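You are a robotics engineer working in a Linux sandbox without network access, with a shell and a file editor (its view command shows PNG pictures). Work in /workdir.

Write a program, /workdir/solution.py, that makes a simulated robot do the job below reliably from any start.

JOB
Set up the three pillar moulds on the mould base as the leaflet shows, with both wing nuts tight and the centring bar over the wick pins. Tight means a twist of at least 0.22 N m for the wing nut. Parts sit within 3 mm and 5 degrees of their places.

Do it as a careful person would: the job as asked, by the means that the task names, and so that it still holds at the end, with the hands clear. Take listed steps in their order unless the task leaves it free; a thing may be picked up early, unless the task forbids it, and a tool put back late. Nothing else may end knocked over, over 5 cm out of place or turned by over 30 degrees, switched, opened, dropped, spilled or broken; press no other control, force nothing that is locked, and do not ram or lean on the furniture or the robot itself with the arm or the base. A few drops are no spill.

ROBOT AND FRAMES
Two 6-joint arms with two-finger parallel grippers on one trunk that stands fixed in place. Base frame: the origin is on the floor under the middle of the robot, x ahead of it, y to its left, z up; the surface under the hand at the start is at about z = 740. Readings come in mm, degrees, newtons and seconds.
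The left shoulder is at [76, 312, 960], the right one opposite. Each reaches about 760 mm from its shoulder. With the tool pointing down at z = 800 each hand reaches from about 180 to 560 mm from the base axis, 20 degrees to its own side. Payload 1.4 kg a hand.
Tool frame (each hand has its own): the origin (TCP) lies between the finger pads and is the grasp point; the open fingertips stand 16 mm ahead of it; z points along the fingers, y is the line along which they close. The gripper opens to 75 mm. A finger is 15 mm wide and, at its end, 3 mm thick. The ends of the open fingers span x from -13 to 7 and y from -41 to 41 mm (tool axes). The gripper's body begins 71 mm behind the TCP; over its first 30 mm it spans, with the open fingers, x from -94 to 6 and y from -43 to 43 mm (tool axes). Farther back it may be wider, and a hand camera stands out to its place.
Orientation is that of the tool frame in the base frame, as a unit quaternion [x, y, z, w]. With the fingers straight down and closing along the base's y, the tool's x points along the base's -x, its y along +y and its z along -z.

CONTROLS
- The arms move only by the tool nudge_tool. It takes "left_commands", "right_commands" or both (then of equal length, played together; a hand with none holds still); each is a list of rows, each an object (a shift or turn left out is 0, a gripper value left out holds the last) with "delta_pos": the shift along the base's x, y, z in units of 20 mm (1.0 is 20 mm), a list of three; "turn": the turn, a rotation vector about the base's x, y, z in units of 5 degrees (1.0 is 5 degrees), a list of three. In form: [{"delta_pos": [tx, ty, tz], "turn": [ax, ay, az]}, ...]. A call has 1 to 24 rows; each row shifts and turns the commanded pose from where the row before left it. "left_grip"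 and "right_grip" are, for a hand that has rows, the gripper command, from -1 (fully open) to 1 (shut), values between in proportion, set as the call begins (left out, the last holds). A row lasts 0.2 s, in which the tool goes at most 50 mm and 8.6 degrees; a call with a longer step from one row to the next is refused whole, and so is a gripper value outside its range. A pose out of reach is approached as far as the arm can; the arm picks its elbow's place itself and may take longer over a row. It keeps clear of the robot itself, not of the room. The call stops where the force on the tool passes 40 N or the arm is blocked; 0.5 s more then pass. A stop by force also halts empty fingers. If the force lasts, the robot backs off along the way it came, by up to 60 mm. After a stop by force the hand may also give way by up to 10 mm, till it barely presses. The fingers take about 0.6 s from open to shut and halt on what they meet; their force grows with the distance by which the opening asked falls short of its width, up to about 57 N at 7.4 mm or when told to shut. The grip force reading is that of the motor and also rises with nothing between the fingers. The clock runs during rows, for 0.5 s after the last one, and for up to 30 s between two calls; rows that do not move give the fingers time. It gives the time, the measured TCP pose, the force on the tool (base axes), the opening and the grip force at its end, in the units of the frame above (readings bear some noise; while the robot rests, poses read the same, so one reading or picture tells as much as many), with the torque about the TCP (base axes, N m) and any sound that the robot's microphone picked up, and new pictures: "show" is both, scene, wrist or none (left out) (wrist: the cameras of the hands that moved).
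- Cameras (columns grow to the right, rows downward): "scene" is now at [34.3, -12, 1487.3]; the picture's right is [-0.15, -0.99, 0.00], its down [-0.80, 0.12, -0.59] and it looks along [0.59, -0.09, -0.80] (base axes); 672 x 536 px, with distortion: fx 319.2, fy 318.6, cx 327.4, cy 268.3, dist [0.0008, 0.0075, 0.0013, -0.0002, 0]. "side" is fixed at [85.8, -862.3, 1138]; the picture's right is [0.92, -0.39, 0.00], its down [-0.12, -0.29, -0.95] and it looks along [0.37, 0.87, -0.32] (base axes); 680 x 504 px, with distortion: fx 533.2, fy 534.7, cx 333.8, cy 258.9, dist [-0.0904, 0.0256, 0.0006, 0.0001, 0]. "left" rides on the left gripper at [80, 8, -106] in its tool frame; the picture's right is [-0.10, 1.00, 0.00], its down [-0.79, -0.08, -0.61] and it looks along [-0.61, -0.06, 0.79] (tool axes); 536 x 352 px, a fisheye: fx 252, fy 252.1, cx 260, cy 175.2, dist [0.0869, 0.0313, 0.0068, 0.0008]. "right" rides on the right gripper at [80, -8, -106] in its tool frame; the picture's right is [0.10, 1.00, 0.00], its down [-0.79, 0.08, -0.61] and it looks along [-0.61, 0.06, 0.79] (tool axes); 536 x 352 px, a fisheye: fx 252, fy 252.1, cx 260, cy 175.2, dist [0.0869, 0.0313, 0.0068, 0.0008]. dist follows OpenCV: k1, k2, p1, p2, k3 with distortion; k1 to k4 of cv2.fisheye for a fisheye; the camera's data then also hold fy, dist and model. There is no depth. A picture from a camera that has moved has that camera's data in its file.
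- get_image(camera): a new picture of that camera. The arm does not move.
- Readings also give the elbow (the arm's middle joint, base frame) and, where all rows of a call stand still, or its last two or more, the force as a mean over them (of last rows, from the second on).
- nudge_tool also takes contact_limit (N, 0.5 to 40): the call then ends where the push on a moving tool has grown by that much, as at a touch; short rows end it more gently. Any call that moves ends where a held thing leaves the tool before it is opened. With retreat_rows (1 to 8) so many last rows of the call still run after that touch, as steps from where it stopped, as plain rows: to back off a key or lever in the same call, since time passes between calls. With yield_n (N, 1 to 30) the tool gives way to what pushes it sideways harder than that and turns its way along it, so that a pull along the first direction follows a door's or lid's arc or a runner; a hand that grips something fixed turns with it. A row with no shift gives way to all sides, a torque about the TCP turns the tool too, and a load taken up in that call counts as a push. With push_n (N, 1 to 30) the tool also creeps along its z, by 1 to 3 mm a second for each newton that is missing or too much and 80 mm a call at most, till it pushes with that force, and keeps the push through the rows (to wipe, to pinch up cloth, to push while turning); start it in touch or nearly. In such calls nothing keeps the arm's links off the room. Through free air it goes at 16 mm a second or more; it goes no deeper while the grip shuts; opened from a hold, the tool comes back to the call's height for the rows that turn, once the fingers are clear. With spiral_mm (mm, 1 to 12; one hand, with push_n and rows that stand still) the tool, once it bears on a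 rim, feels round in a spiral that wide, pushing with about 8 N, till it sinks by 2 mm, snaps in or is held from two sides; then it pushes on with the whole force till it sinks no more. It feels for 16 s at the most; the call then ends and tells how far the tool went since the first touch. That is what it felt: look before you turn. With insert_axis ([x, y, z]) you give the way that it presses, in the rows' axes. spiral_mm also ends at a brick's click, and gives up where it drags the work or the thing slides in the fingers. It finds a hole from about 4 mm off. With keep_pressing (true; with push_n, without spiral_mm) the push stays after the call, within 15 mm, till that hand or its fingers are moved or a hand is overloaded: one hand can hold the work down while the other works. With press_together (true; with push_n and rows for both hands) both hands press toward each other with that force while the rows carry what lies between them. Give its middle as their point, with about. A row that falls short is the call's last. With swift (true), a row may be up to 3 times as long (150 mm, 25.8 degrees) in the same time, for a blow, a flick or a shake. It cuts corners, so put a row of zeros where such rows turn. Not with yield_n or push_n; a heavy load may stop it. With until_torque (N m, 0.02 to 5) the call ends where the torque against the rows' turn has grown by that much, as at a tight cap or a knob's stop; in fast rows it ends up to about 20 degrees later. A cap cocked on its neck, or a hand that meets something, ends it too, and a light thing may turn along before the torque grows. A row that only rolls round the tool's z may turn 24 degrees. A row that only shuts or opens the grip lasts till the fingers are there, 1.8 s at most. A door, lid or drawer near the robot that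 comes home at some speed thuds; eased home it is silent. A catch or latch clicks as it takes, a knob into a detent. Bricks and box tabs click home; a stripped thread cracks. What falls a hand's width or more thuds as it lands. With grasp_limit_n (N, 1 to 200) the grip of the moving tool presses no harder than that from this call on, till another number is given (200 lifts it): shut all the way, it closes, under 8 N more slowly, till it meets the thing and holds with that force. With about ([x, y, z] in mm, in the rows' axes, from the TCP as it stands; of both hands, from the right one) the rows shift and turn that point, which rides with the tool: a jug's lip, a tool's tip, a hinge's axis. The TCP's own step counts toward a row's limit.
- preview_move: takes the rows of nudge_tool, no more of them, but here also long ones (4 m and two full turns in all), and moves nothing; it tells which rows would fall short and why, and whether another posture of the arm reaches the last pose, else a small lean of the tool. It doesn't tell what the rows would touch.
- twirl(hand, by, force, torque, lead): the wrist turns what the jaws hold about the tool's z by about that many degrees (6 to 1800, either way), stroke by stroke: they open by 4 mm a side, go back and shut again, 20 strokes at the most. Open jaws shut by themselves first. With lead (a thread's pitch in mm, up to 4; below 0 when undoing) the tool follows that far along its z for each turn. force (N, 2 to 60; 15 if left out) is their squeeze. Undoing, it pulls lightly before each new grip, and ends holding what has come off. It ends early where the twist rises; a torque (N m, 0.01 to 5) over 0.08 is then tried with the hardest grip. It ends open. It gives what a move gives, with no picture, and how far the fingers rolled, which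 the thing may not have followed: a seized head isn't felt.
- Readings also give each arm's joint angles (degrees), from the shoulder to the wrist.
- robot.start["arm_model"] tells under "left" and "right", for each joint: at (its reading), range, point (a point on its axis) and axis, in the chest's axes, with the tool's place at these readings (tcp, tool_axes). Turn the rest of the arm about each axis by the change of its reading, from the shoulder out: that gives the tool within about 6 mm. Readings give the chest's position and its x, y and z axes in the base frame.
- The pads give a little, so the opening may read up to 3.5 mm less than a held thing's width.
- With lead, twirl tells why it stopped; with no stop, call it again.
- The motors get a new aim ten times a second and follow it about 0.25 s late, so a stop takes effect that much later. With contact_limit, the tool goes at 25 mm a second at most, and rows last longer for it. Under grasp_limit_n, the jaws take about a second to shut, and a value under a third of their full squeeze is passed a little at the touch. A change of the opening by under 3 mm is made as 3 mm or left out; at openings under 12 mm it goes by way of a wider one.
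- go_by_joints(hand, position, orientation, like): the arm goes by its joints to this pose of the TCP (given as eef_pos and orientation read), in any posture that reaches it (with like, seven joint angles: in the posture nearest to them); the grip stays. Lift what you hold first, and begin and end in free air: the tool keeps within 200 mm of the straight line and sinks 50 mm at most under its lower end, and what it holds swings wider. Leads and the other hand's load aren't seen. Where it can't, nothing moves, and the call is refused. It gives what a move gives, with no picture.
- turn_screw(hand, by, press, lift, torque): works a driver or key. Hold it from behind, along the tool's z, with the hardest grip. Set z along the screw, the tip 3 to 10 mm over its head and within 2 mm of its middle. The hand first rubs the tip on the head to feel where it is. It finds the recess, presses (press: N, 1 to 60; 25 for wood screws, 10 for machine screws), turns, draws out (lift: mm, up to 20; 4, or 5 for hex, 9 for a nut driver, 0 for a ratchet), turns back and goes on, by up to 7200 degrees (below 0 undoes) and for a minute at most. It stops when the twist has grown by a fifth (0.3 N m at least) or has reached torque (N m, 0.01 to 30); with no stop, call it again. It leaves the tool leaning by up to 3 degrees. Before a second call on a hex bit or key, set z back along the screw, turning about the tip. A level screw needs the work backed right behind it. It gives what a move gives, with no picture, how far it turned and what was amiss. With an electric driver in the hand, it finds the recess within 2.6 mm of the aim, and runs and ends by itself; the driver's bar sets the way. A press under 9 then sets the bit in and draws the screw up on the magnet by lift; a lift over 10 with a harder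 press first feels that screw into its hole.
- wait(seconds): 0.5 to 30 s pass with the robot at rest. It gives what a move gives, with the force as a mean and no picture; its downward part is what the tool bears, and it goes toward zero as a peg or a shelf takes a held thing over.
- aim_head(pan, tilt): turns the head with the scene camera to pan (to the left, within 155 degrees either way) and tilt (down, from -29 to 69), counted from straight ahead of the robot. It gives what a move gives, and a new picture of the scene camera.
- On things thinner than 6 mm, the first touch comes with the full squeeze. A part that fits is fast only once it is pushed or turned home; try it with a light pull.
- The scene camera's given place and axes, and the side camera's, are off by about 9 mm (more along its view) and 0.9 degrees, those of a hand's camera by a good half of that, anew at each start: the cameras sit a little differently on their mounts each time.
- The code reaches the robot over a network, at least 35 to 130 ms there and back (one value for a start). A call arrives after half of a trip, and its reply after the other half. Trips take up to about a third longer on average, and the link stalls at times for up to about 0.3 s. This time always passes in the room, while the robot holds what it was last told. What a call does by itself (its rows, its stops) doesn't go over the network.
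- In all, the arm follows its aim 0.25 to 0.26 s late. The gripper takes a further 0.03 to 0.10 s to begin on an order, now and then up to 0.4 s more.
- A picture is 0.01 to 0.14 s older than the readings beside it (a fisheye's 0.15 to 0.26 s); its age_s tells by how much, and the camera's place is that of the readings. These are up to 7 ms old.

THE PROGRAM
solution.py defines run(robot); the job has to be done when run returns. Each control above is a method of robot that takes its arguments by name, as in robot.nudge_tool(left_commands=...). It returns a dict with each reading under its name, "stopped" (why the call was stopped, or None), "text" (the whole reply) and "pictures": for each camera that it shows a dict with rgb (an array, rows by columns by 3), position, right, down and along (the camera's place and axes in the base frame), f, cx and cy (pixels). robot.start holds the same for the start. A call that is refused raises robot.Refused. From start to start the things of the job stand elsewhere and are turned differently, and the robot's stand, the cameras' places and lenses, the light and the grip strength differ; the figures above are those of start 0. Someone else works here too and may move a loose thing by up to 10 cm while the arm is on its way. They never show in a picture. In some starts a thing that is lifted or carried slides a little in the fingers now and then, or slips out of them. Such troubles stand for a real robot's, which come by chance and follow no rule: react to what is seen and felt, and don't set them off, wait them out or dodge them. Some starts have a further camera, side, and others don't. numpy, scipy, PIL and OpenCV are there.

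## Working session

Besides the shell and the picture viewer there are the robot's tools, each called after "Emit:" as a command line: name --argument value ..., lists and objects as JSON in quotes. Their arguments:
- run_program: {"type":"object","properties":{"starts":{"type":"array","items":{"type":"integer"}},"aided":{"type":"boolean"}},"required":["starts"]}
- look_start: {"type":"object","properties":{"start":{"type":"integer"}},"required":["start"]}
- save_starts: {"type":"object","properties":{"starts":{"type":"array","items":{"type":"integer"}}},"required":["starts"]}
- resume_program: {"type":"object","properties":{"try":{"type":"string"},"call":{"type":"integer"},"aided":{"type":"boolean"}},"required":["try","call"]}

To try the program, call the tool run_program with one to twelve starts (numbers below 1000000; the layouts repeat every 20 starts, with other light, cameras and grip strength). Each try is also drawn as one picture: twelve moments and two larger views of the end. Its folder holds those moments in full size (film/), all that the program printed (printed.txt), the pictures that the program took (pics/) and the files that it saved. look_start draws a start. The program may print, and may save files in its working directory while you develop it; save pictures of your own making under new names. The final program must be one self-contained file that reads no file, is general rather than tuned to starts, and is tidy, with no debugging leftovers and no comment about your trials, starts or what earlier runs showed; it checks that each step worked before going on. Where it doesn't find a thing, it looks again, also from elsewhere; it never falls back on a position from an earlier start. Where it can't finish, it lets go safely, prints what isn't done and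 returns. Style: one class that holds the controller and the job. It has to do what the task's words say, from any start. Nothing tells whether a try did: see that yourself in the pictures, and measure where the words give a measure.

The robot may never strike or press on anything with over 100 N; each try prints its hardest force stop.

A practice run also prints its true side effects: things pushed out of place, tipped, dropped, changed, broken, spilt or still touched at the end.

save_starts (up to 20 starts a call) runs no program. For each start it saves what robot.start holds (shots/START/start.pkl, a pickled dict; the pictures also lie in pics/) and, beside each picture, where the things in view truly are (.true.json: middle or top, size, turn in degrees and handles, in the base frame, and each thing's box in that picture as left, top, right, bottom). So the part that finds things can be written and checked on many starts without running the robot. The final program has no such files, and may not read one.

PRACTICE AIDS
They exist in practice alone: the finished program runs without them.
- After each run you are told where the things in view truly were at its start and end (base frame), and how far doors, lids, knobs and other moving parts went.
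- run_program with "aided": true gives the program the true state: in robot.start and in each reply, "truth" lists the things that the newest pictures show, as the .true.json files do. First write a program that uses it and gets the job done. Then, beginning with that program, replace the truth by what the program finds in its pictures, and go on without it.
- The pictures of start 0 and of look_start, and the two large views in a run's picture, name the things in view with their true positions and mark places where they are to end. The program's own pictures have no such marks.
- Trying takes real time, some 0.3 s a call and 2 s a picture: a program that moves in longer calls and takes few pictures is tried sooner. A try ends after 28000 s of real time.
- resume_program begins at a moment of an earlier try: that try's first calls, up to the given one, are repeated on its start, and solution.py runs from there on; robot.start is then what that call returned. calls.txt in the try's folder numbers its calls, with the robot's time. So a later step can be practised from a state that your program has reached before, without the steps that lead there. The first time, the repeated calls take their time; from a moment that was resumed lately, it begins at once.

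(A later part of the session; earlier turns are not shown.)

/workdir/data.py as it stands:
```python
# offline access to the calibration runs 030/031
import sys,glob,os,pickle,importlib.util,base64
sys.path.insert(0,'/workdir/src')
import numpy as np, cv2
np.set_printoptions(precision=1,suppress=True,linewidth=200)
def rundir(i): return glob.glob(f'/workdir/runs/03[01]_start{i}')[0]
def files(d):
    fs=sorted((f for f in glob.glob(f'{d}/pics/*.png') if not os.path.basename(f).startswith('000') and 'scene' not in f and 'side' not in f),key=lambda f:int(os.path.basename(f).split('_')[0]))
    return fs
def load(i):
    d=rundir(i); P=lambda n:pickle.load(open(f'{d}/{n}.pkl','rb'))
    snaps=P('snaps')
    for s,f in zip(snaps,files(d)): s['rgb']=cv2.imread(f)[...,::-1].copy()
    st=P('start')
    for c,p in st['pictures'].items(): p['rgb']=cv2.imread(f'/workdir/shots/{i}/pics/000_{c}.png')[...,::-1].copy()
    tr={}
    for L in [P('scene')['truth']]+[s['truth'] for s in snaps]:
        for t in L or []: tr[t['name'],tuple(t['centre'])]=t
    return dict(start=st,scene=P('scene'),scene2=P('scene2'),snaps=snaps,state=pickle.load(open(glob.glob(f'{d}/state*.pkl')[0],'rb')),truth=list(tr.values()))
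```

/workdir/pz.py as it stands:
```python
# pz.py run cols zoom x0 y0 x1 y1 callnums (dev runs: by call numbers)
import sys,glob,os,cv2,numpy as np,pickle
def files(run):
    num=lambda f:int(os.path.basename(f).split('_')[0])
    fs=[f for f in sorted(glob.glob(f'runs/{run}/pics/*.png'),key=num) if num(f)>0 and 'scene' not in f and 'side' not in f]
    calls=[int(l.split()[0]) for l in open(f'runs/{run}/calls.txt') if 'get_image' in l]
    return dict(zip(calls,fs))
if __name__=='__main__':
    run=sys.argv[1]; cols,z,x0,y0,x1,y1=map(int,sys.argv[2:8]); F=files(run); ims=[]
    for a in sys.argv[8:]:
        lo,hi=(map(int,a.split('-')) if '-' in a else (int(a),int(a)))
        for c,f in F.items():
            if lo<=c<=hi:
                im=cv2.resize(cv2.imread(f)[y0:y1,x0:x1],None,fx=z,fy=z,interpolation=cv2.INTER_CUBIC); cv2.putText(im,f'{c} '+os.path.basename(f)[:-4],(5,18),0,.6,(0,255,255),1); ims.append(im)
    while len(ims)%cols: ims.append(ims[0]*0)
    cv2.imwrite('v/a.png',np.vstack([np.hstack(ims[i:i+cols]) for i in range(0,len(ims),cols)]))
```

```bash
cd /workdir; sed -n 1,420p src/job.py
```

```text
from ctl import *
#--
    def check_hold(self, arm, v):
        """See how the held part sits in the fingers."""
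        held = arm.held
        lever = np.eye(6)
        lever[:3, 3:] = np.radians(np.cross(np.eye(3), held.first[:3, 3] - held.grasp.pad)).T
        doubt = lever @ np.diag(held.part.give) ** 2 @ lever.T
        tool = v.T @ inv(arm.mount)
        held.part.T = tool @ held.T
        others = [(shape, inv(tool) @ T) for shape, T in self.around(held.part, held.part.T)]
        own = Bag(**{**vars(v), 'T': arm.mount})
        found = best_of(fit([own], held.part.shape, frame(x * X) @ held.T, doubt, others, (6, 4, 3, 2, 2), held.first)
                        for x in (0, -3, 3))
        if found.score > .4:
            held.T = found.T
        held.part.T = tool @ held.T

    def find_foot(self, arm, v, turned):
        """See where the held pin ends: it may have slid in the fingers, or turned if it has borne on something."""
        held, steps, own = arm.held, np.arange(-12, 25), Bag(**{**vars(v), 'T': arm.mount})
        if turned:
            holds = frames(held.grasp.pad, spin(Y, 1.5 * steps)) @ frame(-held.grasp.pad) @ held.T
        else:
            holds = held.T @ frames(np.outer(-2 * steps, Z), np.eye(3))
        fits = [fit([own], held.part.shape, T, [.3] * 6, reaches=(3, 2)) for T in holds]
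        worth = np.array([(f.score - .4) * f.seen for f in fits]) + 5 * (steps == 0)
        held.T = held.first = holds[worth.argmax()]
        self.check_hold(arm, v)

    # Planning

    def awkwardness(self, arm, part, poses, aims, opening, rise, touch):
        """The cost of working on a part with the tool at each pose; infinite out of reach or against something.

        Poses like those that have been tried on it before cost more."""
        cost = np.full(len(poses), np.inf)
        at = np.flatnonzero((poses[:, 2, 2] < -.05) & (abs(poses[:, 2, 1]) < .6))
        ways = np.array([poses[at], poses[at] @ frame(-BACK * Z), frame(rise * Z) @ poses[at]])
        q = joints(arm, ways)
        spare = room(arm, q).min(0)
        fine = spare > 1
        if fine.any():
            opening, there = min(75, opening), ways[0, fine]
            free = np.minimum(*(self.clearance(arm, way, opening, part, touch) for way in ways[:2, fine]))
            sight = np.linspace((there @ arm.mount)[:, :3, 3], aims[at[fine]], 30, axis=1)[:, :-3]
            way_in = np.minimum(*(self.headroom(arm, there @ frame(-back * Z), opening, part) for back in (BACK, 22)))
            worn = sum(10 * np.exp(-((gap(there, T) / 20) ** 2).sum(1)) for who, T in part.tried if who is arm)
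            total = (worn + 12 / spare[fine] + 6 / (abs(free) + .5) + (q[0, fine, 5] / 150) ** 2
                     + np.interp(q[:, fine, 2].min(0), [28, 36, 48], [12, 5, 0]) + np.interp(way_in, [0, 15], [7, 0])
                     + np.interp(self.least_gap(sight, 0, part), [0, 12], [4, 0]))
            cost[at[fine]] = np.where(free > 0, total, np.inf)
        return cost

    def choices(self, part, places, rise, gape=None, grasps=None):
        """For each arm, place and grasp, how awkward the best tool pose is, and how the part is turned for it."""
        places = np.array(places)[:, None] @ part.same
        aims = places[..., :3, 3].reshape(-1, 3) + 12 * Z

        def costs(arm, g):
            poses, opening = (places @ g.T).reshape(-1, 4, 4), g.width + (gape or g.gape)
            cost = self.awkwardness(arm, part, poses, aims, opening, rise, g.touch)
            return cost.reshape(places.shape[:2]) + g.cost / 2
        cost = np.array([[costs(arm, g) for g in grasps or part.grasps] for arm in self.arms]).swapaxes(1, 2)
        return cost.min(3), places[np.arange(len(places))[:, None], cost.argmin(3)]

    def drafts(self, part, n):
        """Tool poses drawn at random, with their pads and closing lines: pinches from any side, and grasps askew."""
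        draw = self.chance
        for ends, across, width in part.pinches:
            S = part.T @ part.same[draw.integers(len(part.same), size=n)]
            skew, along, depth = draw.normal(0, .12, (n, 3)), draw.uniform(-1, 1, n), draw.uniform(5, 14.5, n)
            line = S[:, :3, :3] @ across
            y = unit(line + skew)
            z = unit(cross(y, cross(draw.normal(0, .8, (n, 3)) * [1, 1, 0] - Z, y)))
            R, pads = np.stack([cross(y, z), y, z], 2), np.outer(depth, Z) - 2 * X
            points = np.insert(np.mean(ends, 0) + np.outer(along, np.ptp(ends, axis=0) / 2), 3, 1, axis=1)
            poses = frames((S @ points[..., None])[:, :3, 0] - (R @ pads[..., None])[..., 0], R)
            yield poses, pads, line, width, part.flat, 30 * norm(skew, axis=1) + 4 * abs(along) + depth / 2
        for g in part.grasps:
            skew = draw.normal(0, [11, 5, 8], (n // 5, 3))
            S = part.T @ part.same[draw.integers(len(part.same), size=len(skew))] @ g.T
            poses = S @ frames(g.pad, Rotation.from_rotvec(skew, degrees=True).as_matrix()) @ frame(-g.pad)
            yield poses, g.pad + 0 * skew, S[:, :3, 1], g.width, g.touch, norm(skew, axis=1) / 3 + g.cost / 2

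    def improvise(self, part):
        """Rough grasps for shifting a part that the proper ones do not reach."""
        found = []
        for poses, pads, line, width, touch, own in self.drafts(part, 2500):
            for arm in self.arms:
                cost = own + np.maximum(*(self.awkwardness(arm, part, poses, poses[:, :3, 3], width + gape, 30, touch)
                                          for gape in (0, 13)))
                for i in np.argsort(cost)[:min(8, np.isfinite(cost).sum())]:
                    twist = frame(pads[i], turn(np.degrees(np.cross(line[i] @ poses[i, :3, :3], Y)))) @ frame(-pads[i])
                    found.append((cost[i], Bag(T=inv(part.T) @ poses[i], pad=pads[i], width=width, gape=13, touch=touch,
                                               rough=True, twist=twist, cost=2 * own[i])))
        return [g for _, g in sorted(found, key=lambda pair: pair[0])[:10]]

    def rested(self, part, R, yaws, count):
        """Poses of the part, turned by R and then about the vertical, on free, level spots toward the base."""
        ends = np.array([board.T[:3, 3] for board in self.boards])
        x, y = spread(ends[:, 0].mean() + np.arange(-100, 131, 23), np.arange(ends[1, 1] - 85, ends[0, 1] + 86, 23))
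        P = np.c_[x, y, self.level_under(np.c_[x, y, x])]
        P = P[(P[:, 2] <= BOARD) & (self.least_gap((P + 45 * Z)[:, None], 0, part) > 35)]
        P = P[np.argsort(norm(P - part.T[:3, 3], axis=1) + norm(P - self.base.T[:3, 3], axis=1))]
        turns = ROUND[::24 // yaws] @ resting(part, R)
        half = np.ptp(put(turns[0], corners(part)), axis=0) / 2 + 8
        patch = np.column_stack(spread(*(np.linspace(-h, h, 2 + int(h / 8)) for h in half[:2]), [15]))
        patches = patch @ ROUND[::24 // yaws, :3, :3].swapaxes(1, 2)
        chosen, poses = [], np.zeros((0, 4, 4))
        for p in P:
            if len(chosen) < count and all(norm(p - c) > 55 for c in chosen):
                level = (self.level_under((patches + p).reshape(-1, 3)) == p[2]).reshape(yaws, -1).all(1)
                fine = level & (self.least_gap(patches + p, 0, part) > 14)
                chosen, poses = chosen + [p] * int(fine.any()), np.r_[poses, frame(p) @ turns[fine]]
        return poses

    def sweeps(self, arm, nut, T, elbow=50):
        """How far each grasp can turn a nut at T in one stroke with the elbow that bent; starts ten degrees apart."""
        way = screwed(T[:3, 3], np.arange(0, 360, 10))[:, None] @ T @ np.array([g.T for g in nut.grasps])
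        q, back = joints(arm, np.array([way, way @ frame(-25 * Z)]))
        fine = (room(arm, q) > 2) & (q[..., 2] > elbow) & (room(arm, back) > 0) & (back[..., 2] > elbow - 4)
        fine &= [not g.touch for g in nut.grasps]
        for k in np.flatnonzero(fine.any(0)):
            fine[fine[:, k], k] = self.clearance(arm, way[fine[:, k], k], nut.grasps[k].width + 11, nut) > .5
        fine &= np.roll(fine, -1, 0) & (abs(np.roll(q[..., 5], -1, 0) - q[..., 5]) < 60)
        return np.array([np.cumprod(np.roll(fine, -k, 0), 0).sum(0) for k in range(36)]) * 10

    def goals(self, part):
        """The options for bringing a part home; a pin's foot has to be in view, and a nut needs room to be turned."""
        home = self.base.T @ part.home
        if part.kind != 'nut':
            cost, poses = self.choices(part, [home], part.rise, 7)
            for i, arm in enumerate(self.arms if part.kind == 'pin' else []):
                eyes = poses[i, 0] @ [g.T for g in part.grasps] @ arm.mount
                cost[i] += np.interp(lens(arm.view, np.linalg.inv(eyes)[:, :3] @ home[:, 3])[:, 1], [8, 34], [20, 0])
            return cost, poses
        sweeps = np.array([self.sweeps(arm, part, home) for arm in self.arms])
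        places = home @ frames(np.zeros(3), spin(Z, -np.arange(0, 360, 10)))
        aims = places[:, :3, 3] + 12 * Z
        cost = np.array([[self.awkwardness(arm, part, places @ g.T, aims, 50, part.rise + 4, False)
                          + 20 * (g.width < 30) for g in part.grasps] for arm in self.arms]).swapaxes(1, 2)
        cost = np.where(sweeps > 70, cost + 4 - np.minimum(sweeps, 200) / 40, np.inf)
        return cost, np.broadcast_to(places[:, None], sweeps.shape + (4, 4))

    def plan(self, part):
        """The next move of a part: straight to its goal if that is easy, else to a spot from which it is."""
        def move(grasps, start, end, final):
            cost = start[0] + end[0]
            i, j, k = np.unravel_index(cost.argmin(), cost.shape)
            return Bag(cost=cost.min(), arm=self.arms[i], grasp=grasps[k], final=final,
                       start=start[1][i, 0, k], end=end[1][i, j, k])
        start = self.choices(part, [part.T], 30)
        lying = part.T[2, 2] < .8 if part.kind == 'nut' else abs(part.T[2, 2]) < .8
        final = not (lying and part.kind == 'nut')
        if final:
            goal = self.goals(part)
        else:
            goals = np.concatenate([self.rested(part, turn(X * lean), 12, 8) for lean in (24, 31, 37)])
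            cost, poses = self.choices(part, goals, 30)
            goal = cost + np.interp(goals[:, 2, 2], [.8, .91], [6, 0])[:, None], poses
        moves = [move(part.grasps, start, goal, final)]
        stops = np.zeros((0, 4, 4))
        if moves[0].cost > (9 if final else 22):
            if final and part.kind != 'pin':
                stops = self.rested(part, np.eye(3), 24 if len(part.same) < 24 else 1, 16)
            if lying:
                stops = np.r_[stops, self.rested(part, turn(X * part.leans[-1]), 12, 8)]
        if len(stops):
            cost, poses = self.choices(part, stops, 30)
            onward = (cost + goal[0].min(1, keepdims=True)).min((0, 2))[:, None] + 1
            moves.append(move(part.grasps, start, (cost + onward, poses), False))
            rough = self.improvise(part) if min(m.cost for m in moves) > (20 if part.kind == 'seal' else 35) else []
            if rough:
                start = self.choices(part, [part.T], 30, grasps=rough)
                for places, later in (stops, onward - 15), (self.rested(part, part.T[:3, :3], 12, 6), 40):
                    if len(places):
                        cost, poses = self.choices(part, places, 30, grasps=rough)
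                        cost[:, norm((places - part.T)[:, :2, 3], axis=1) < 30] += 30
                        moves.append(move(rough, start, (cost + later, poses), False))
        best = min(moves, key=lambda m: m.cost)
        if best.cost == np.inf:
            raise Setback('no grasp is in reach')
        return best

    # Handling

    def take(self, arm, part, g, force):
        """Move in on a part from behind the grasp and shut the fingers on it."""
        before = arm.opening

        def give_up(why):
            self.grip(arm, before)
            self.back_off(arm)
            raise Setback(why)
        for back in (22, 8, 0):
            goal = part.T @ g.T @ frame(-back * Z)
            self.line(arm, goal)
            if (inv(self.pose(arm)) @ goal)[2, 3] > 4.5 and self.now[arm.side + '_force'] @ goal[:3, 2] < -8:
                give_up('something is in the way')
        self.settle(arm, part.T @ g.T, .8, 2, g.pad)
        if g.touch:
            self.line(arm, frame(-2 * Z) @ part.T @ g.T, touch=True)
        width = self.grip(arm, 0, force)
        least, most = g.width * (.3 if g.rough else 1) - 5, g.width + (8 if g.rough else 3 if force < 200 else .5)
        if not max(least, 1) < width < most:
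            give_up('the fingers did not close on it')
        miss = gap(inv(self.pose(arm)) @ part.T @ g.T, frame())
        first = moved(frame(), miss * [1, 0, 1, 0, 1, 0]) @ g.twist @ inv(g.T)
        arm.held = Bag(part=part, T=first, first=first, grasp=g, width=width, origin=part.T)

    def pick(self, move, part):
        """Lift a part after a last look, which tells more across the line of sight than along it."""
        arm, g = self.make_way(move.arm), move.grasp
        seen, part.T = part.T, move.start
        part.tried.append((arm, part.T @ g.T))
        self.grip(arm, min(75, g.width + g.gape))
        self.travel(arm, part.T @ g.T @ frame(-BACK * Z))
        v = self.look(arm, part.T[:3, 3])
        found = self.refit(part, [v], 14, [4, 4, .7, .5, .5, 2])
        if found.score < .35 or self.slid(part, [v], found) is not found:
            part.misses += 1
            if part.misses % 4 == 0:
                self.disbelieve(part, seen)
            raise Setback('it is not where it was')
        depth = unit((part.T - v.T)[:3, 3] * [1, 1, 0])
        part.T = frame(-.7 * depth * np.clip((found.T - part.T)[:3, 3] @ depth, -3, 3)) @ found.T
        self.take(arm, part, g, part.force)
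        self.line(arm, frame(30 * Z) @ self.pose(arm), 6)

    def release(self, arm, back=BACK):
        """Let go of the held part and draw the hand back."""
        held, arm.held = arm.held, None
        held.part.T = self.pose(arm) @ held.T
        opening = max(held.width, held.grasp.width - 1) + (7 if held.part.kind == 'plate' else 11)
        self.grip(arm, np.clip(opening, 14, 75))
        self.back_off(arm, back)

    def lower(self, arm, T, end=-1., astray=np.inf):
        """Lower the held part toward a pose till it is there, bears on something or leads the hand astray."""
        stalls = 0
        while self.height(arm, T) > end and stalls < 2:
            before = self.height(arm, T)
            self.line(arm, frame(Z * min(before - 3.5, before * .4)) @ T @ inv(arm.held.T), 3, touch=True)
            stalls = stalls + 1 if before - self.height(arm, T) < 1 else 0
            if norm((self.pose(arm) @ arm.held.T - T)[:2, 3]) > astray:
                break

    def press(self, arm, T, force, shake):
        """Push the held part down toward a pose with a growing force."""
        held, drift = arm.held, np.zeros(6)
        miss = gap(self.pose(arm) @ held.T, T)
        astray = max(6, norm(miss[:2]) + 1.5)
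        for push in [*np.arange(4, force, 3), force, force]:
            before, goal = miss[2], frame(Z * miss[2]) @ T @ inv(held.T)
            drift += .5 * (joints(arm, goal) - joints(arm, self.pose(arm))) * (push > 4)
            stopped = self.bear(arm, goal, held.T[:3, 3], -push * Z, shake, drift)
            miss = gap(self.pose(arm) @ held.T, T)
            home = miss[2] < 1.5 and before - miss[2] < 1.2 and push > .7 * force
            if home or stopped or miss[2] < -6 or norm(miss[:2]) > astray:
                break
        self.relax(arm)

    def set_down(self, arm, T):
        """Put the held part down; one that leans is only skimmed onto its edge, from which it tips upright."""
        self.travel(arm, frame(25 * Z) @ T @ inv(arm.held.T))
        self.check_hold(arm, self.look(arm, T[:3, 3]))
        if .7 < T[2, 2] < .93:
            self.hover(arm, frame(14 * T[:3, 2] * [1, 1, 0]) @ T, 6)
            self.line(arm, T @ inv(arm.held.T), 3, touch=True)
        else:
            self.lower(arm, T, -4)
            self.relax(arm)
        self.release(arm)

    def plain_spot(self, arm, T):
        """A pose near T in which the camera sees the held part's foot against the bare table."""
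        shifts = [s * r + Z * h for h in (25, 55) for r in (50, 80, 110) for s in ring(1, 0, n=12)]
        poses = frames(T[:3, 3] + shifts, T[:3, :3])
        poses = poses[(room(arm, joints(arm, poses)) > 2) & (self.clearance(arm, poses) > 15)]
        if not len(poses):
            return T
        feet, eyes = (poses @ arm.held.T)[:, :3, 3], (poses @ arm.mount)[:, :3, 3]
        ground = feet + (feet - eyes) * ((TABLE - feet[:, 2]) / (feet - eyes)[:, 2])[:, None]
        behind = np.linspace(feet, ground, 8, axis=1)
        known = [t for t in self.things if t.T is not None and t is not arm.held.part]
        free = np.min([distance(t, behind).min(1) for t in known], 0)
        return poses[np.argmax(np.minimum(free, 35) - norm(poses[:, :3, 3] - T[:3, 3], axis=1) / 20)]

    def hover(self, arm, T, height):
        """Bring the held part exactly over a pose."""
        self.settle(arm, frame(height * Z) @ T @ inv(arm.held.T), .6, 4, arm.held.T[:3, 3])

    def height(self, arm, T):
        """How far the held part is over a pose."""
        return (self.pose(arm) @ arm.held.T - T)[2, 3]

    def anchor(self, arm, thing, views, reach, doubt):
        """Let a thing whose place is known show where the hand is; gives the fit."""
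        found = self.refit(thing, views, reach, doubt)
        if found.score > .45:
            shift = frame(thing.T[:3, 3] - found.T[:3, 3])
            arm.foot = shift @ arm.foot
            for v in views:
                v.T = shift @ v.T
        return found

    def take_aim(self, arm, T, height):
        """Bring the held part over its place, and see where both are from the hand."""
        part = arm.held.part
        self.hover(arm, T, height)
        v = self.look(arm, T[:3, 3])
        if part.kind in ('tube', 'pin'):
            seal = min(self.seals, key=lambda s: norm(s.T[:3, 3] - T[:3, 3]))
            found = self.anchor(arm, seal, [v], 4, [1.5, 1.5, .2, .2, .2, .2])
            if v.placed and found.seen > 50 and found.score < .15:
                seal.seated = False
                raise LookupError(f'the {seal.name} has left its place')
        if part.kind != 'pin':
            self.check_hold(arm, v)

    def approach(self, arm, T, again):
        """Carry the held part to just over its place, a pin by way of a spot where its foot can be seen."""
        part = arm.held.part
        above = frame((part.rise + 8) * Z) @ T
        if part.kind == 'pin':
            self.travel(arm, self.plain_spot(arm, above @ inv(arm.held.T)), 15)
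            self.find_foot(arm, self.snap(arm), again)
        self.travel(arm, above @ inv(arm.held.T), 15)
        for height in part.rise, part.mouth:
            self.take_aim(arm, T, height + 4)

    def lifts_seal(self, arm, T):
        """Draw back the held pin; gives whether its seal comes with it, which then shows where its foot is."""
        held, seal = arm.held, min(self.seals, key=lambda s: norm(s.T[:3, 3] - T[:3, 3]))
        self.hover(arm, T, held.part.mouth + 5)
        v, home = self.look(arm, T[:3, 3]), seal.T
        fits = []
        for seal.T in frame(held.part.T[:3, 3]), home:
            fits.append(self.refit(seal, [v], 24, [9, 9, 5, 5, 5, 1]))
        hole = put(best_of(fits).T, 2 * Z)
        if hole[2] < home[2, 3] + 6:
            return False
        ways = unit([put(held.T, 2 * Z), put(inv(self.pose(arm)), hole)] - held.grasp.pad)
        held.T = held.first = frame(held.grasp.pad, turn(np.degrees(np.cross(*ways)))) @ frame(-held.grasp.pad) @ held.T
        return True

    def thread(self, arm, T):
        """Turn the held nut onto its stud, and try it with a light pull."""
        held = arm.held
        self.lower(arm, T, -4)
        down = frame(self.height(arm, T) * Z) @ T @ inv(held.T)
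        self.bear(arm, down, held.T[:3, 3], -3 * Z)
        way = screwed(T[:3, 3], np.arange(5, 61, 5)) @ down
        self.follow(arm, way, touch=True)
        before = self.height(arm, T)
        self.bear(arm, way[-1], held.T[:3, 3], 5 * Z)
        caught = self.height(arm, T) < min(before + 3.5, 3.5)
        self.relax(arm)
        return caught

    def push_home(self, arm, T):
        """Lower the held part into its place and press it home; one that goes in askew is righted and pressed again.

        A tube that is in already is not shaken, as it could prise its seal up."""
        part = arm.held.part
        self.lower(arm, T, astray=3 if part.kind == 'pin' else np.inf)
        for _ in range(3):
            self.press(arm, T, part.push, part.shake * (part.kind != 'tube' or self.height(arm, T) > 2))
            self.look(arm, T[:3, 3])
            miss = gap(self.pose(arm) @ arm.held.T, T)
            if miss[2] > part.mouth / 3 + 2.5 or norm(miss[:2]) < 4:
                return miss[2] <= part.mouth / 3 + 2.5
            self.hover(arm, T, miss[2] + 1)
        return False

    def seat(self, arm, T):
        """Bring the held part home, feeling about for its place if it does not go in at once."""
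        held, part = arm.held, arm.held.part
        across = unit((T @ inv(held.T))[:3, 1] * [1, 1, 0])
        pattern = ASIDE[1:6] * 1.4 if part.kind == 'nut' else ASIDE
        for again, aside in enumerate(pattern @ [np.cross(across, Z), across]):
            if again and part.kind != 'pin':
                self.take_aim(arm, T, part.mouth + 4)
            elif not (again and self.lifts_seal(arm, T)):
                self.approach(arm, T, again)
            self.hover(arm, frame(aside) @ T, part.mouth + 2.5)
            if (self.thread if part.kind == 'nut' else self.push_home)(arm, frame(aside) @ T):
                break
        else:
            self.hover(arm, T, part.rise + 8)
            raise Setback('it does not go into its place')
        self.release(arm, 25 if part.kind == 'nut' else BACK)
        part.T = frame(T[:3, 3], part.T[:3, :3]) if part.kind == 'nut' else T
        views = self.two_views(middle_of(part, T), part) if part.kind == 'pin' else [self.look(arm, T[:3, 3])]
        found = self.refit(part, views, 6, [2, 2, 1, 2, 2, 2])
        miss, least = abs(gap(found.T, part.T)), .3 if part.kind in ('pin', 'nut') else .5
        part.seated = found.score > least and miss[:3].max() < 5 and miss[3:5].max() < 6
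        if not part.seated:
            part.T = found.T
            raise Setback('it does not sit in its place')

    def install(self, part):
        """Take a part one move nearer to its place."""
        self.locate(part)
        self.inspect(part)
        home = self.base.T @ part.home
        miss = (part.T - home)[:3, 3]
        there = norm(miss[:2]) < (7 if part.kind == 'nut' else 2.2) and -10 < miss[2] < 2.2 and part.T[2, 2] > .996
        if there and part is not self.bar:
            part.seated = True
            part.T = frame(home[:3, 3] + miss[2] * Z, heading(part.T)) if part.kind == 'nut' else home
            return
        move = self.plan(part)
        self.pick(move, part)
        part.tried += [(move.arm, move.end @ move.grasp.T)] * move.final
        (self.set_down if not move.final else self.seat_bar if part is self.bar else self.seat)(move.arm, move.end)

    def wind(self, arm, sweep):
        """Turn the held nut by so many degrees, or till it is tight; gives whether it is."""
```

```bash
cd /workdir; cat fb.py; cat devtail.py; cat dry.py; nproc
```

```text
# bench of find_foot and lifts_seal on stored pictures
import glob,re,pickle,sys,json,cv2,numpy as np
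from nz import load
from pz import files
from scipy.spatial.transform import Rotation
np.set_printoptions(precision=1,suppress=True,linewidth=200)
def setup(run,mark):
    S,m=load(run,mark); m.come_to_rest=lambda arm:None; m.hover=lambda *a:None
    return S,m
def show(S,m,s,f):
    arm=m.left if s['side']=='left' else m.right; arm.q,arm.play=s['q'],s['play']
    m.now={arm.side+'_eef_pos':s['read'][:3,3],arm.side+'_orientation':Rotation.from_matrix(s['read'][:3,:3]).as_quat(),arm.side+'_opening':s['opening']}
    pic={**json.load(open(f[:-4]+'.json')),'rgb':cv2.imread(f)[...,::-1].copy()}
    m.robot.get_image=lambda camera:{'pictures':{camera:pic}}
    return arm
def cases():
    for f in sorted(glob.glob('runs/0[345]*/log.txt')):
        run=f.split('/')[1]
        if run<'044' or not glob.glob(f'runs/{run}/pics/*.png'): continue
        mark=None; on=False
        for l in open(f):
            if l.startswith('== MARK'): mark=int(re.search(r'call (\d+)',l).group(1))
            if l.startswith('>> PLAN'):
                on='wick pin' in l and 'final True' in l and mark; c=dict(run=run,mark=mark,name=l.split()[2],fits=[],again=[]); fail=False
            elif on and 'wick pin pic[' in l and 'held' not in c: c['fits'].append(int(re.search(r'fit#(\d+)',l).group(1))); c['pic']=int(re.search(r'pic\[(\d+)',l).group(1))
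            elif on and l.startswith('>> HOLD'): c['held']=1
            elif on and l.startswith('>> PUSH False'): fail=True
            elif on and fail and ' base pic[' in l: c['again'].append(int(re.search(r'pic\[(\d+)',l).group(1))); fail=False
            elif on and l.startswith('>> SEAT'): on=False; yield c
if __name__=='__main__':
  last=None
  for c in list(cases())[int(sys.argv[2])::2]:
    run=c['run']
    if sys.argv[1]=='seal' and not c['again']: continue
    try:
        if run!=last: SN={s['n']:s for s in pickle.load(open(f'runs/{run}/snaps.pkl','rb'))}; FT=pickle.load(open(f'runs/{run}/fits.pkl','rb')); F=files(run); last=run
        S,m=setup(run,c['mark'])
    except Exception as e: print(run,'skip',e); continue
    pin=next(p for p in m.pins if p.name.startswith(c['name'])); fs=[FT[i] for i in c['fits'][-3:]]
    first,old=fs[0]['T0'],max(fs,key=lambda f:f['score'])['T']
    def hold(T): arm.held=S.Bag(part=pin,T=T,first=T,grasp=pin.grasps[0],width=2.5)
    if sys.argv[1]=='foot':
        arm=show(S,m,SN[c['pic']],F[c['pic']]); out=[]
        piv=lambda a:S.frame([-2,0,5],S.spin(S.Y,a))@S.frame([2,0,-5])
        for T,turned in (first,0),(first@S.frame(20*S.Z),0),(old,1),(piv(-9)@old,1),(piv(5)@old,1):
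            hold(T); m.find_foot(arm,m.snap(arm),turned); out.append((arm.held.T-old)[:3,3])
        print(run,c['name'],c['pic'],*[f'{np.linalg.norm(o):.1f}' for o in out], 'BAD'*int(max(np.linalg.norm(o) for o in out)>2.5),flush=True)
    else:
        T=m.base.T@pin.home
        for n in c['again']:
            arm=show(S,m,SN[n],F[n]); hold(old); r=m.lifts_seal(arm,T); tr=SN[n]['truth']
            b=[t for t in tr if t['name']=='mould base'][0]; s=[t for t in tr if t['name']==c['name']+' seal'][0]
            true=np.array(s['centre'][:2])-b['centre'][:2]
            print(run,c['name'],n,r,'seal z',s['centre'][2]-765,'foot err before',(m.pose(arm)@old-m.base.T)[:2,3]-true,'after',(m.pose(arm)@arm.held.T-m.base.T)[:2,3]-true,flush=True)
import pickle, base64, time as _time, traceback
np.set_printoptions(precision=1, suppress=True, linewidth=200)
LOG, FITS, PICS, BEAR, CALLS, SNAPS = [], [], [], [], [], []
_fit = fit
def fit(views, shape, T, doubt, others=(), reaches=(5, 3, 2, 2), prior=None, **k):
    k['reaches'] = reaches
    if prior is not None: k['prior'] = prior
    f = _fit(views, shape, T, doubt, others, **k)
    m = Dev.me
    name = next((t.name for t in m.things if t.shape is shape), 'tip')
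    FITS.append(dict(name=name, views=[(getattr(v,'n',-1), getattr(v,'side',''), v.T) for v in views], free=[np.packbits(v.free) for v in views] if len(views)<3 else None, T0=k.get('prior', T), T1=T, T=f.T, score=f.score, seen=f.seen, doubt=doubt, k=k,
                     others=[(next((t.name for t in m.things if t.shape is s), '?'), at) for s, at in others]))
    if np.ravel(doubt)[0] != 20: LOG.append(f"   fit#{len(FITS)-1} {name} pic{[getattr(v,'n',-1) for v in views]} score {f.score:.2f} seen {f.seen:.0f} d {gap(f.T, k.get('prior', T))}")
    return f
class Spy:
    def __init__(s, robot): s.r, s.start, s.Refused, s.n, s.last = robot, robot.start, robot.Refused, 0, None
    def __getattr__(s, name):
        def f(**k):
            r = getattr(s.r, name)(**k); s.n += 1; s.last = r
            if name != 'get_image': CALLS.append((s.n, name, k, {a: b for a, b in r.items() if a not in ('pictures', 'truth')}))
            side = k.get('hand') or k.get('camera') or ('left' if 'left_commands' in k else 'right')
            if name != 'get_image' and side in ('left', 'right'):
                LOG.append(f"{s.n} {r['time']} {name[:5]} {side[0]} n{len(k.get(side+'_commands',[]))} { {a:b for a,b in k.items() if 'commands' not in a} or ''} {np.array(r[side+'_eef_pos'])} F{np.array(r[side+'_force'])} o{r[side+'_opening']} {r['stopped'] or ''}"
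                           + ''.join(' | ' + l for l in r['text'].split('\n') if not l.startswith(('time','left_','right_','chest','head pan','left joints','right joints'))))
            return r
        return f
def truth_pose(t, h):
    R = turn(Z * t['yaw'])
    if t['tilt'] > 45 and 'tube' in t['name']: R = R @ turn((X if t['tilt'] > 80 else -Y) * t['tilt'])
    return frame(t['centre'], R) @ frame(-Z * h / 2)
def tilt_of(T): return int(np.degrees(np.arccos(np.clip(T[2, 2], -1, 1))).round())
class Dev(Moulds):
    def __init__(self, robot):
        Dev.me = self; self.truth = []; super().__init__(Spy(robot))
    def note(self, *a): LOG.append('>> ' + ' '.join(str(x) for x in a))
    def tr(self, p, L=None):
        c = middle_of(p, p.T) if p.T is not None else np.zeros(3); L = [t for t in L or self.truth or [] if t['name'].replace('mould ', '') in p.name]
        return L and (lambda t: (t['centre'], t['yaw'], t['tilt']))(min(L, key=lambda t: np.linalg.norm(t['centre'] - c)))
    def est(self, p): return None if p.T is None else (middle_of(p, p.T).round().tolist(), int(angle(Z, X, p.T[:3, 0])), tilt_of(p.T))
    def snap(self, arm):
        v = super().snap(arm); v.n, v.side = self.robot.n, arm.side; PICS.append(v.n); SNAPS.append(dict(n=v.n, side=arm.side, T=v.T, q=arm.q, play=arm.play, read=reading(self.now, arm.side), opening=self.now[arm.side + '_opening'], truth=self.robot.last.get('truth')))
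        self.truth = self.robot.last.get('truth'); return v
    def look(self, arm, at, *a):
        was = [t.T for t in self.landmarks]; v = super().look(arm, at, *a)
        for t, T in zip(self.landmarks, was):
            if t.T is not T: self.note('MOVED', t.name, gap(t.T, T), [(x['centre'], x['yaw']) for x in self.truth or [] if x['name'].endswith(t.name)])
        return v
    def survey(self, afresh):
        n = len(SNAPS); self.note('SURVEY', afresh, [p.name for p in self.parts if p.T is None]); super().survey(afresh)
        L = [t for s in SNAPS[n:] for t in s['truth'] or []]
        for p in self.parts:
            if not p.seated: self.note('  found', p.name, self.est(p), self.tr(p, L))
    def inspect(self, p):
        try: super().inspect(p)
        finally: self.note('INSPECT', p.name, self.est(p), self.tr(p))
    def check_hold(self, arm, v):
        super().check_hold(arm, v); self.note('HOLD', gap(arm.held.T, arm.held.first), self.est(arm.held.part), self.tr(arm.held.part))
    def plan(self, part):
        m = super().plan(part); self.note('PLAN', part.name, m.arm.side, 'cost %.1f' % m.cost, 'final', m.final, 'grasp', next((i for i, g in enumerate(part.grasps) if g is m.grasp), f'rough{m.grasp.width}/{m.grasp.pad[2]:.0f}'), m.start[:3, 3], m.end[:3, 3], 'tilts', 180 - tilt_of(m.start @ m.grasp.T), 180 - tilt_of(m.end @ m.grasp.T), tilt_of(m.end)); return m
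    def miss(self, label, arm, T): self.note(label, gap(self.pose(arm) @ arm.held.T, T), self.now[arm.side + '_force'])
    def hover(self, arm, T, h): super().hover(arm, T, h); self.miss('hover', arm, T)
    def lower(self, arm, T, *a): super().lower(arm, T, *a); self.miss('lower', arm, T)
    def press(self, arm, T, *a): super().press(arm, T, *a); self.miss('press', arm, T)
    def push_home(self, arm, T):
        r = super().push_home(arm, T); self.miss(f'PUSH {r}', arm, T); self.note('  is', self.tr(arm.held.part)); return r
    def thread(self, arm, T):
        r = super().thread(arm, T); self.miss(f'THREAD {r}', arm, T); return r
    def seat(self, arm, T):
        p = arm.held.part
        try: super().seat(arm, T)
        finally: self.note('SEAT', p.name, p.seated, self.est(p), self.tr(p))
    def stroke(self, nut):
        r = super().stroke(nut); self.note('STROKE', r, self.est(nut), self.tr(nut)); return r
    def tips(self, views):
        r = super().tips(views); b = next((t for t in self.truth or [] if t['name'] == 'mould base'), None); L = [t for t in self.truth or [] if t['name'] == 'wick pin']
        true = b and sorted((put(inv(frame(b['centre'], turn(Z * b['yaw']))), t['centre'])[:2].round(1).tolist(), t['tilt']) for t in L)[::-1]
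        self.note('TIPS', *put(inv(self.base.T), r) - [[x, 0, 131] for x in (60, 0, -60)], 'true mid', true); return r
    def line(self, arm, T, step=8., **k):
        r = super().line(arm, T, step, **k)
        if arm.held and arm.held.part is self.bar and step == 3: self.note('  bar', gap(self.pose(arm) @ arm.held.T, T @ arm.held.T), self.now[arm.side + '_force'], self.rel(self.bar))
        return r
    def slip_on(self, arm, T):
        r = super().slip_on(arm, T); self.miss(f'SLIP {r}', arm, T); self.note('  is', self.rel(self.bar)); return r
    def rel(self, p):
        b = next((t for t in self.robot.last.get('truth') or self.truth or [] if t['name'] == 'mould base'), None); t = self.tr(p, self.robot.last.get('truth'))
        return b and t and (put(inv(frame([*b['centre'][:2], 740], turn(Z * b['yaw']))), t[0]), t[1] - b['yaw'], t[2])
    def seat_bar(self, arm, T):
        try: super().seat_bar(arm, T)
        finally: self.note('SEAT bar', self.bar.seated, self.bar.T is not None and gap(inv(self.base.T) @ self.bar.T, self.bar.home), self.rel(self.bar))
    def persist(self, part, step, done):
        if done(): return
        def wrapped(p):
            try: step(p)
            except Setback as e: self.note('SETBACK', p.name, e, 'call', self.robot.n); raise
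        super().persist(part, wrapped, done); self.mark(part.name)
    def state(self):
        return pickle.dumps(dict(n=self.robot.n, errors=self.errors, changed=self.changed, slots=self.slots, things=[{k: v for k, v in vars(t).items() if k in ('T', 'seated', 'tight')} for t in self.things],
                                 arms=[{k: v for k, v in vars(a).items() if k not in ('marks', 'sights', 'held', 'view')} for a in self.arms]))
    def restore(self, s):
        self.robot.n, self.errors, self.changed = s['n'], s['errors'], s['changed']
        self.slots = s.get('slots', self.slots)
        for t, d in zip(self.things, s['things']): vars(t).update(d)
        for a, d in zip(self.arms, s['arms']): vars(a).update(d)
    def mark(self, label):
        self.call('wait', seconds=.5); LOG.append(f'== MARK {label} call {self.robot.n} t {self.now["time"]}'); open(f'state{self.robot.n}.pkl', 'wb').write(self.state()); open('log.txt', 'w').write('\n'.join(LOG) + '\n')
    def get_ready(self):
        if not STATES: super().get_ready(); self.mark('calibrated')
def run(robot):
    t0 = _time.time()
    if STATES:
        robot.start = {**pickle.loads(base64.b64decode(STATES['start'])), **{k: v for k, v in robot.start.items() if k != 'pictures'}}
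        for p in robot.start['pictures'].values(): p['rgb'] = np.full((352, 536, 3), 100, np.uint8)
    open('start.pkl', 'wb').write(pickle.dumps({**robot.start, 'truth': None, 'pictures': {c: {k: v for k, v in p.items() if k != 'rgb'} for c, p in robot.start['pictures'].items()}}))
    m = Dev(robot)
    if STATES: m.restore(pickle.loads(base64.b64decode(STATES['state'])))
    try:
        script(m)
    except Exception:
        print(traceback.format_exc()[-500:])
    open('log.txt', 'w').write('\n'.join(LOG) + '\n'); pickle.dump(FITS, open('fits.pkl', 'wb')); pickle.dump(CALLS, open('calls.pkl', 'wb')); pickle.dump(SNAPS, open('snaps.pkl', 'wb')); pickle.dump(PICS, open('picnums.pkl', 'wb'))
    print('calls', m.robot.n, 'real', round(_time.time() - t0), 'cpu', round(_time.process_time()))
from data import *
import solution as S, time
from solution import *
class Fake:
    class Refused(Exception): pass
    def __init__(s,D):
        s.start=D['start']; s.now=dict(s.start); s.a={h:make_arm(s.start,h) for h in('left','right')}; s.a['left'].neighbour=np.array([[76,-312],[140,-440]]); s.a['right'].neighbour=np.array([[76,312],[220,300]]); s.T={h:reading(s.start,h) for h in s.a}; s.n=0; s.width=0; s.limit=0
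    def nudge_tool(s,**k):
        s.now=dict(s.now,stopped=None,text='',time=s.now['time']+.5); s.n+=1
        for h in s.a:
            rows=k.get(h+'_commands',[]); assert len(rows)<=24; s.now['time']+=.2*len(rows)
            for r in rows:
                d=np.r_[np.array(r.get('delta_pos',[0,0,0]))*20,np.array(r.get('turn',[0,0,0]))*5]
                assert np.linalg.norm(d[:3])<50 and np.linalg.norm(d[3:])<8.6,d
                s.T[h]=moved(s.T[h],d); q=inverse(s.a[h],s.T[h]); s.limit,s.where=min((s.limit,getattr(s,"where",())),(room(s.a[h],q),(s.n,h,q.round().tolist())))
                s.now[h+'_joint angles']=list(np.insert(q,2,0))
            s.now[h+'_eef_pos']=s.T[h][:3,3]; s.now[h+'_orientation']=Rotation.from_matrix(s.T[h][:3,:3]).as_quat(); s.now[h+'_ft_torque']=[0,0,1]
            if h+'_grip' in k:
                assert -1<=k[h+'_grip']<=1
                o=(1-k[h+'_grip'])*37.5; s.now[h+'_opening']=o if o>0 else s.width
        if 'until_torque' in k: s.now['stopped']='the torque'
        return s.now
    def wait(s,**k): return s.now
    def get_image(s,camera): return dict(s.now,pictures=s.start['pictures'],truth=[])
S._fit=lambda views,shape,T,*a,**k:Bag(T=k.get('prior',T),score=.9,seen=999); S.slide=lambda v,s,T,*a,**k:T
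def nut_pose(p,t):
    T=frame(R=turn(Z*t['yaw'])@turn(X*t['tilt'])); return frame(t['centre']-middle_of(p,T))@T
class Dry(Dev):
    def get_ready(m):
        D=m.D; g=lambda n:[t for t in D['truth'] if t['name']==n]
        for t,s in zip(m.landmarks,D['state']['things']): t.T=s[0]
        off=np.r_[m.base.T[:2,3]-g('mould base')[0]['centre'][:2],0]
        m.slots.sort(reverse=bool(m.base.T[1,0]>0)); m.rack_pins(); m.shelf.T=m.boards[0].T; L=g('mould leaflet')[0]
        m.furniture[0].T=frame([*L['centre'][:2],740]+off,turn(Z*wrap(L['yaw'],90)))@frame(-96.5*X); m.furniture[1].T=frame(m.boards[1].T[:3,3]+[230,-215,0])
        for p in m.seals+m.tubes+[m.plate,m.bar]:
            t=[t for t in D['truth'] if t['name'].replace('mould ','')==p.name][0]; p.T=frame(off)@truth_pose(t,np.ptp(corners(p)[:,2]))
        for p,t in zip(m.nuts,g('wing nut')): p.T=frame(off)@nut_pose(p,t)
        m.changed=False
        for a in m.arms: m.park(a)
    def take(m,arm,part,g,f): m.robot.r.width=g.width; super().take(arm,part,g,f)
    def tumble(m,part,*a): return Bag(T=part.T,score=.9)
    def laid(m,p,T): return (super().laid(p,T)[0] if p.kind=='nut' and 10<tilt_of(T)<45 else T),True
    def press(m,arm,T,*a): m.hover(arm,T,0)
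    def thread(m,arm,T): super().thread(arm,T); return True
    def slip_on(m,arm,T): super().slip_on(arm,T); m.hover(arm,T,0); return True
    def mark(m,l): pass
    def set_down(m,arm,T): p=arm.held.part; super().set_down(arm,T); p.T=T
os.makedirs('tmp/fake',exist_ok=True); os.chdir('tmp/fake')
for i in map(int,sys.argv[1:]):
    LOG.clear(); D=load(i); f=Fake(D); m=Dry(f); m.D=D; t=time.time(); m.run()
    print(i,round(time.time()-t),f.n,round(f.now['time']),round(f.limit),f.where if f.limit<-4 else "",' '.join((lambda w:w[-1][:2]+w[0][0]+':'+l.split('cost ')[0].split()[-1][0]+l.split('cost ')[1].split()[0]+('' if 'True' in l else 'R' if 'rough' in l else '*'))(l[8:].split(' left')[0].split(' right')[0].split()) for l in LOG if l.startswith('>> PLAN')),flush=True)
    open(f'log{i}.txt','w').write('\n'.join(LOG)); pickle.dump(CALLS,open(f"calls{i}.pkl","wb")); CALLS.clear()
2
```

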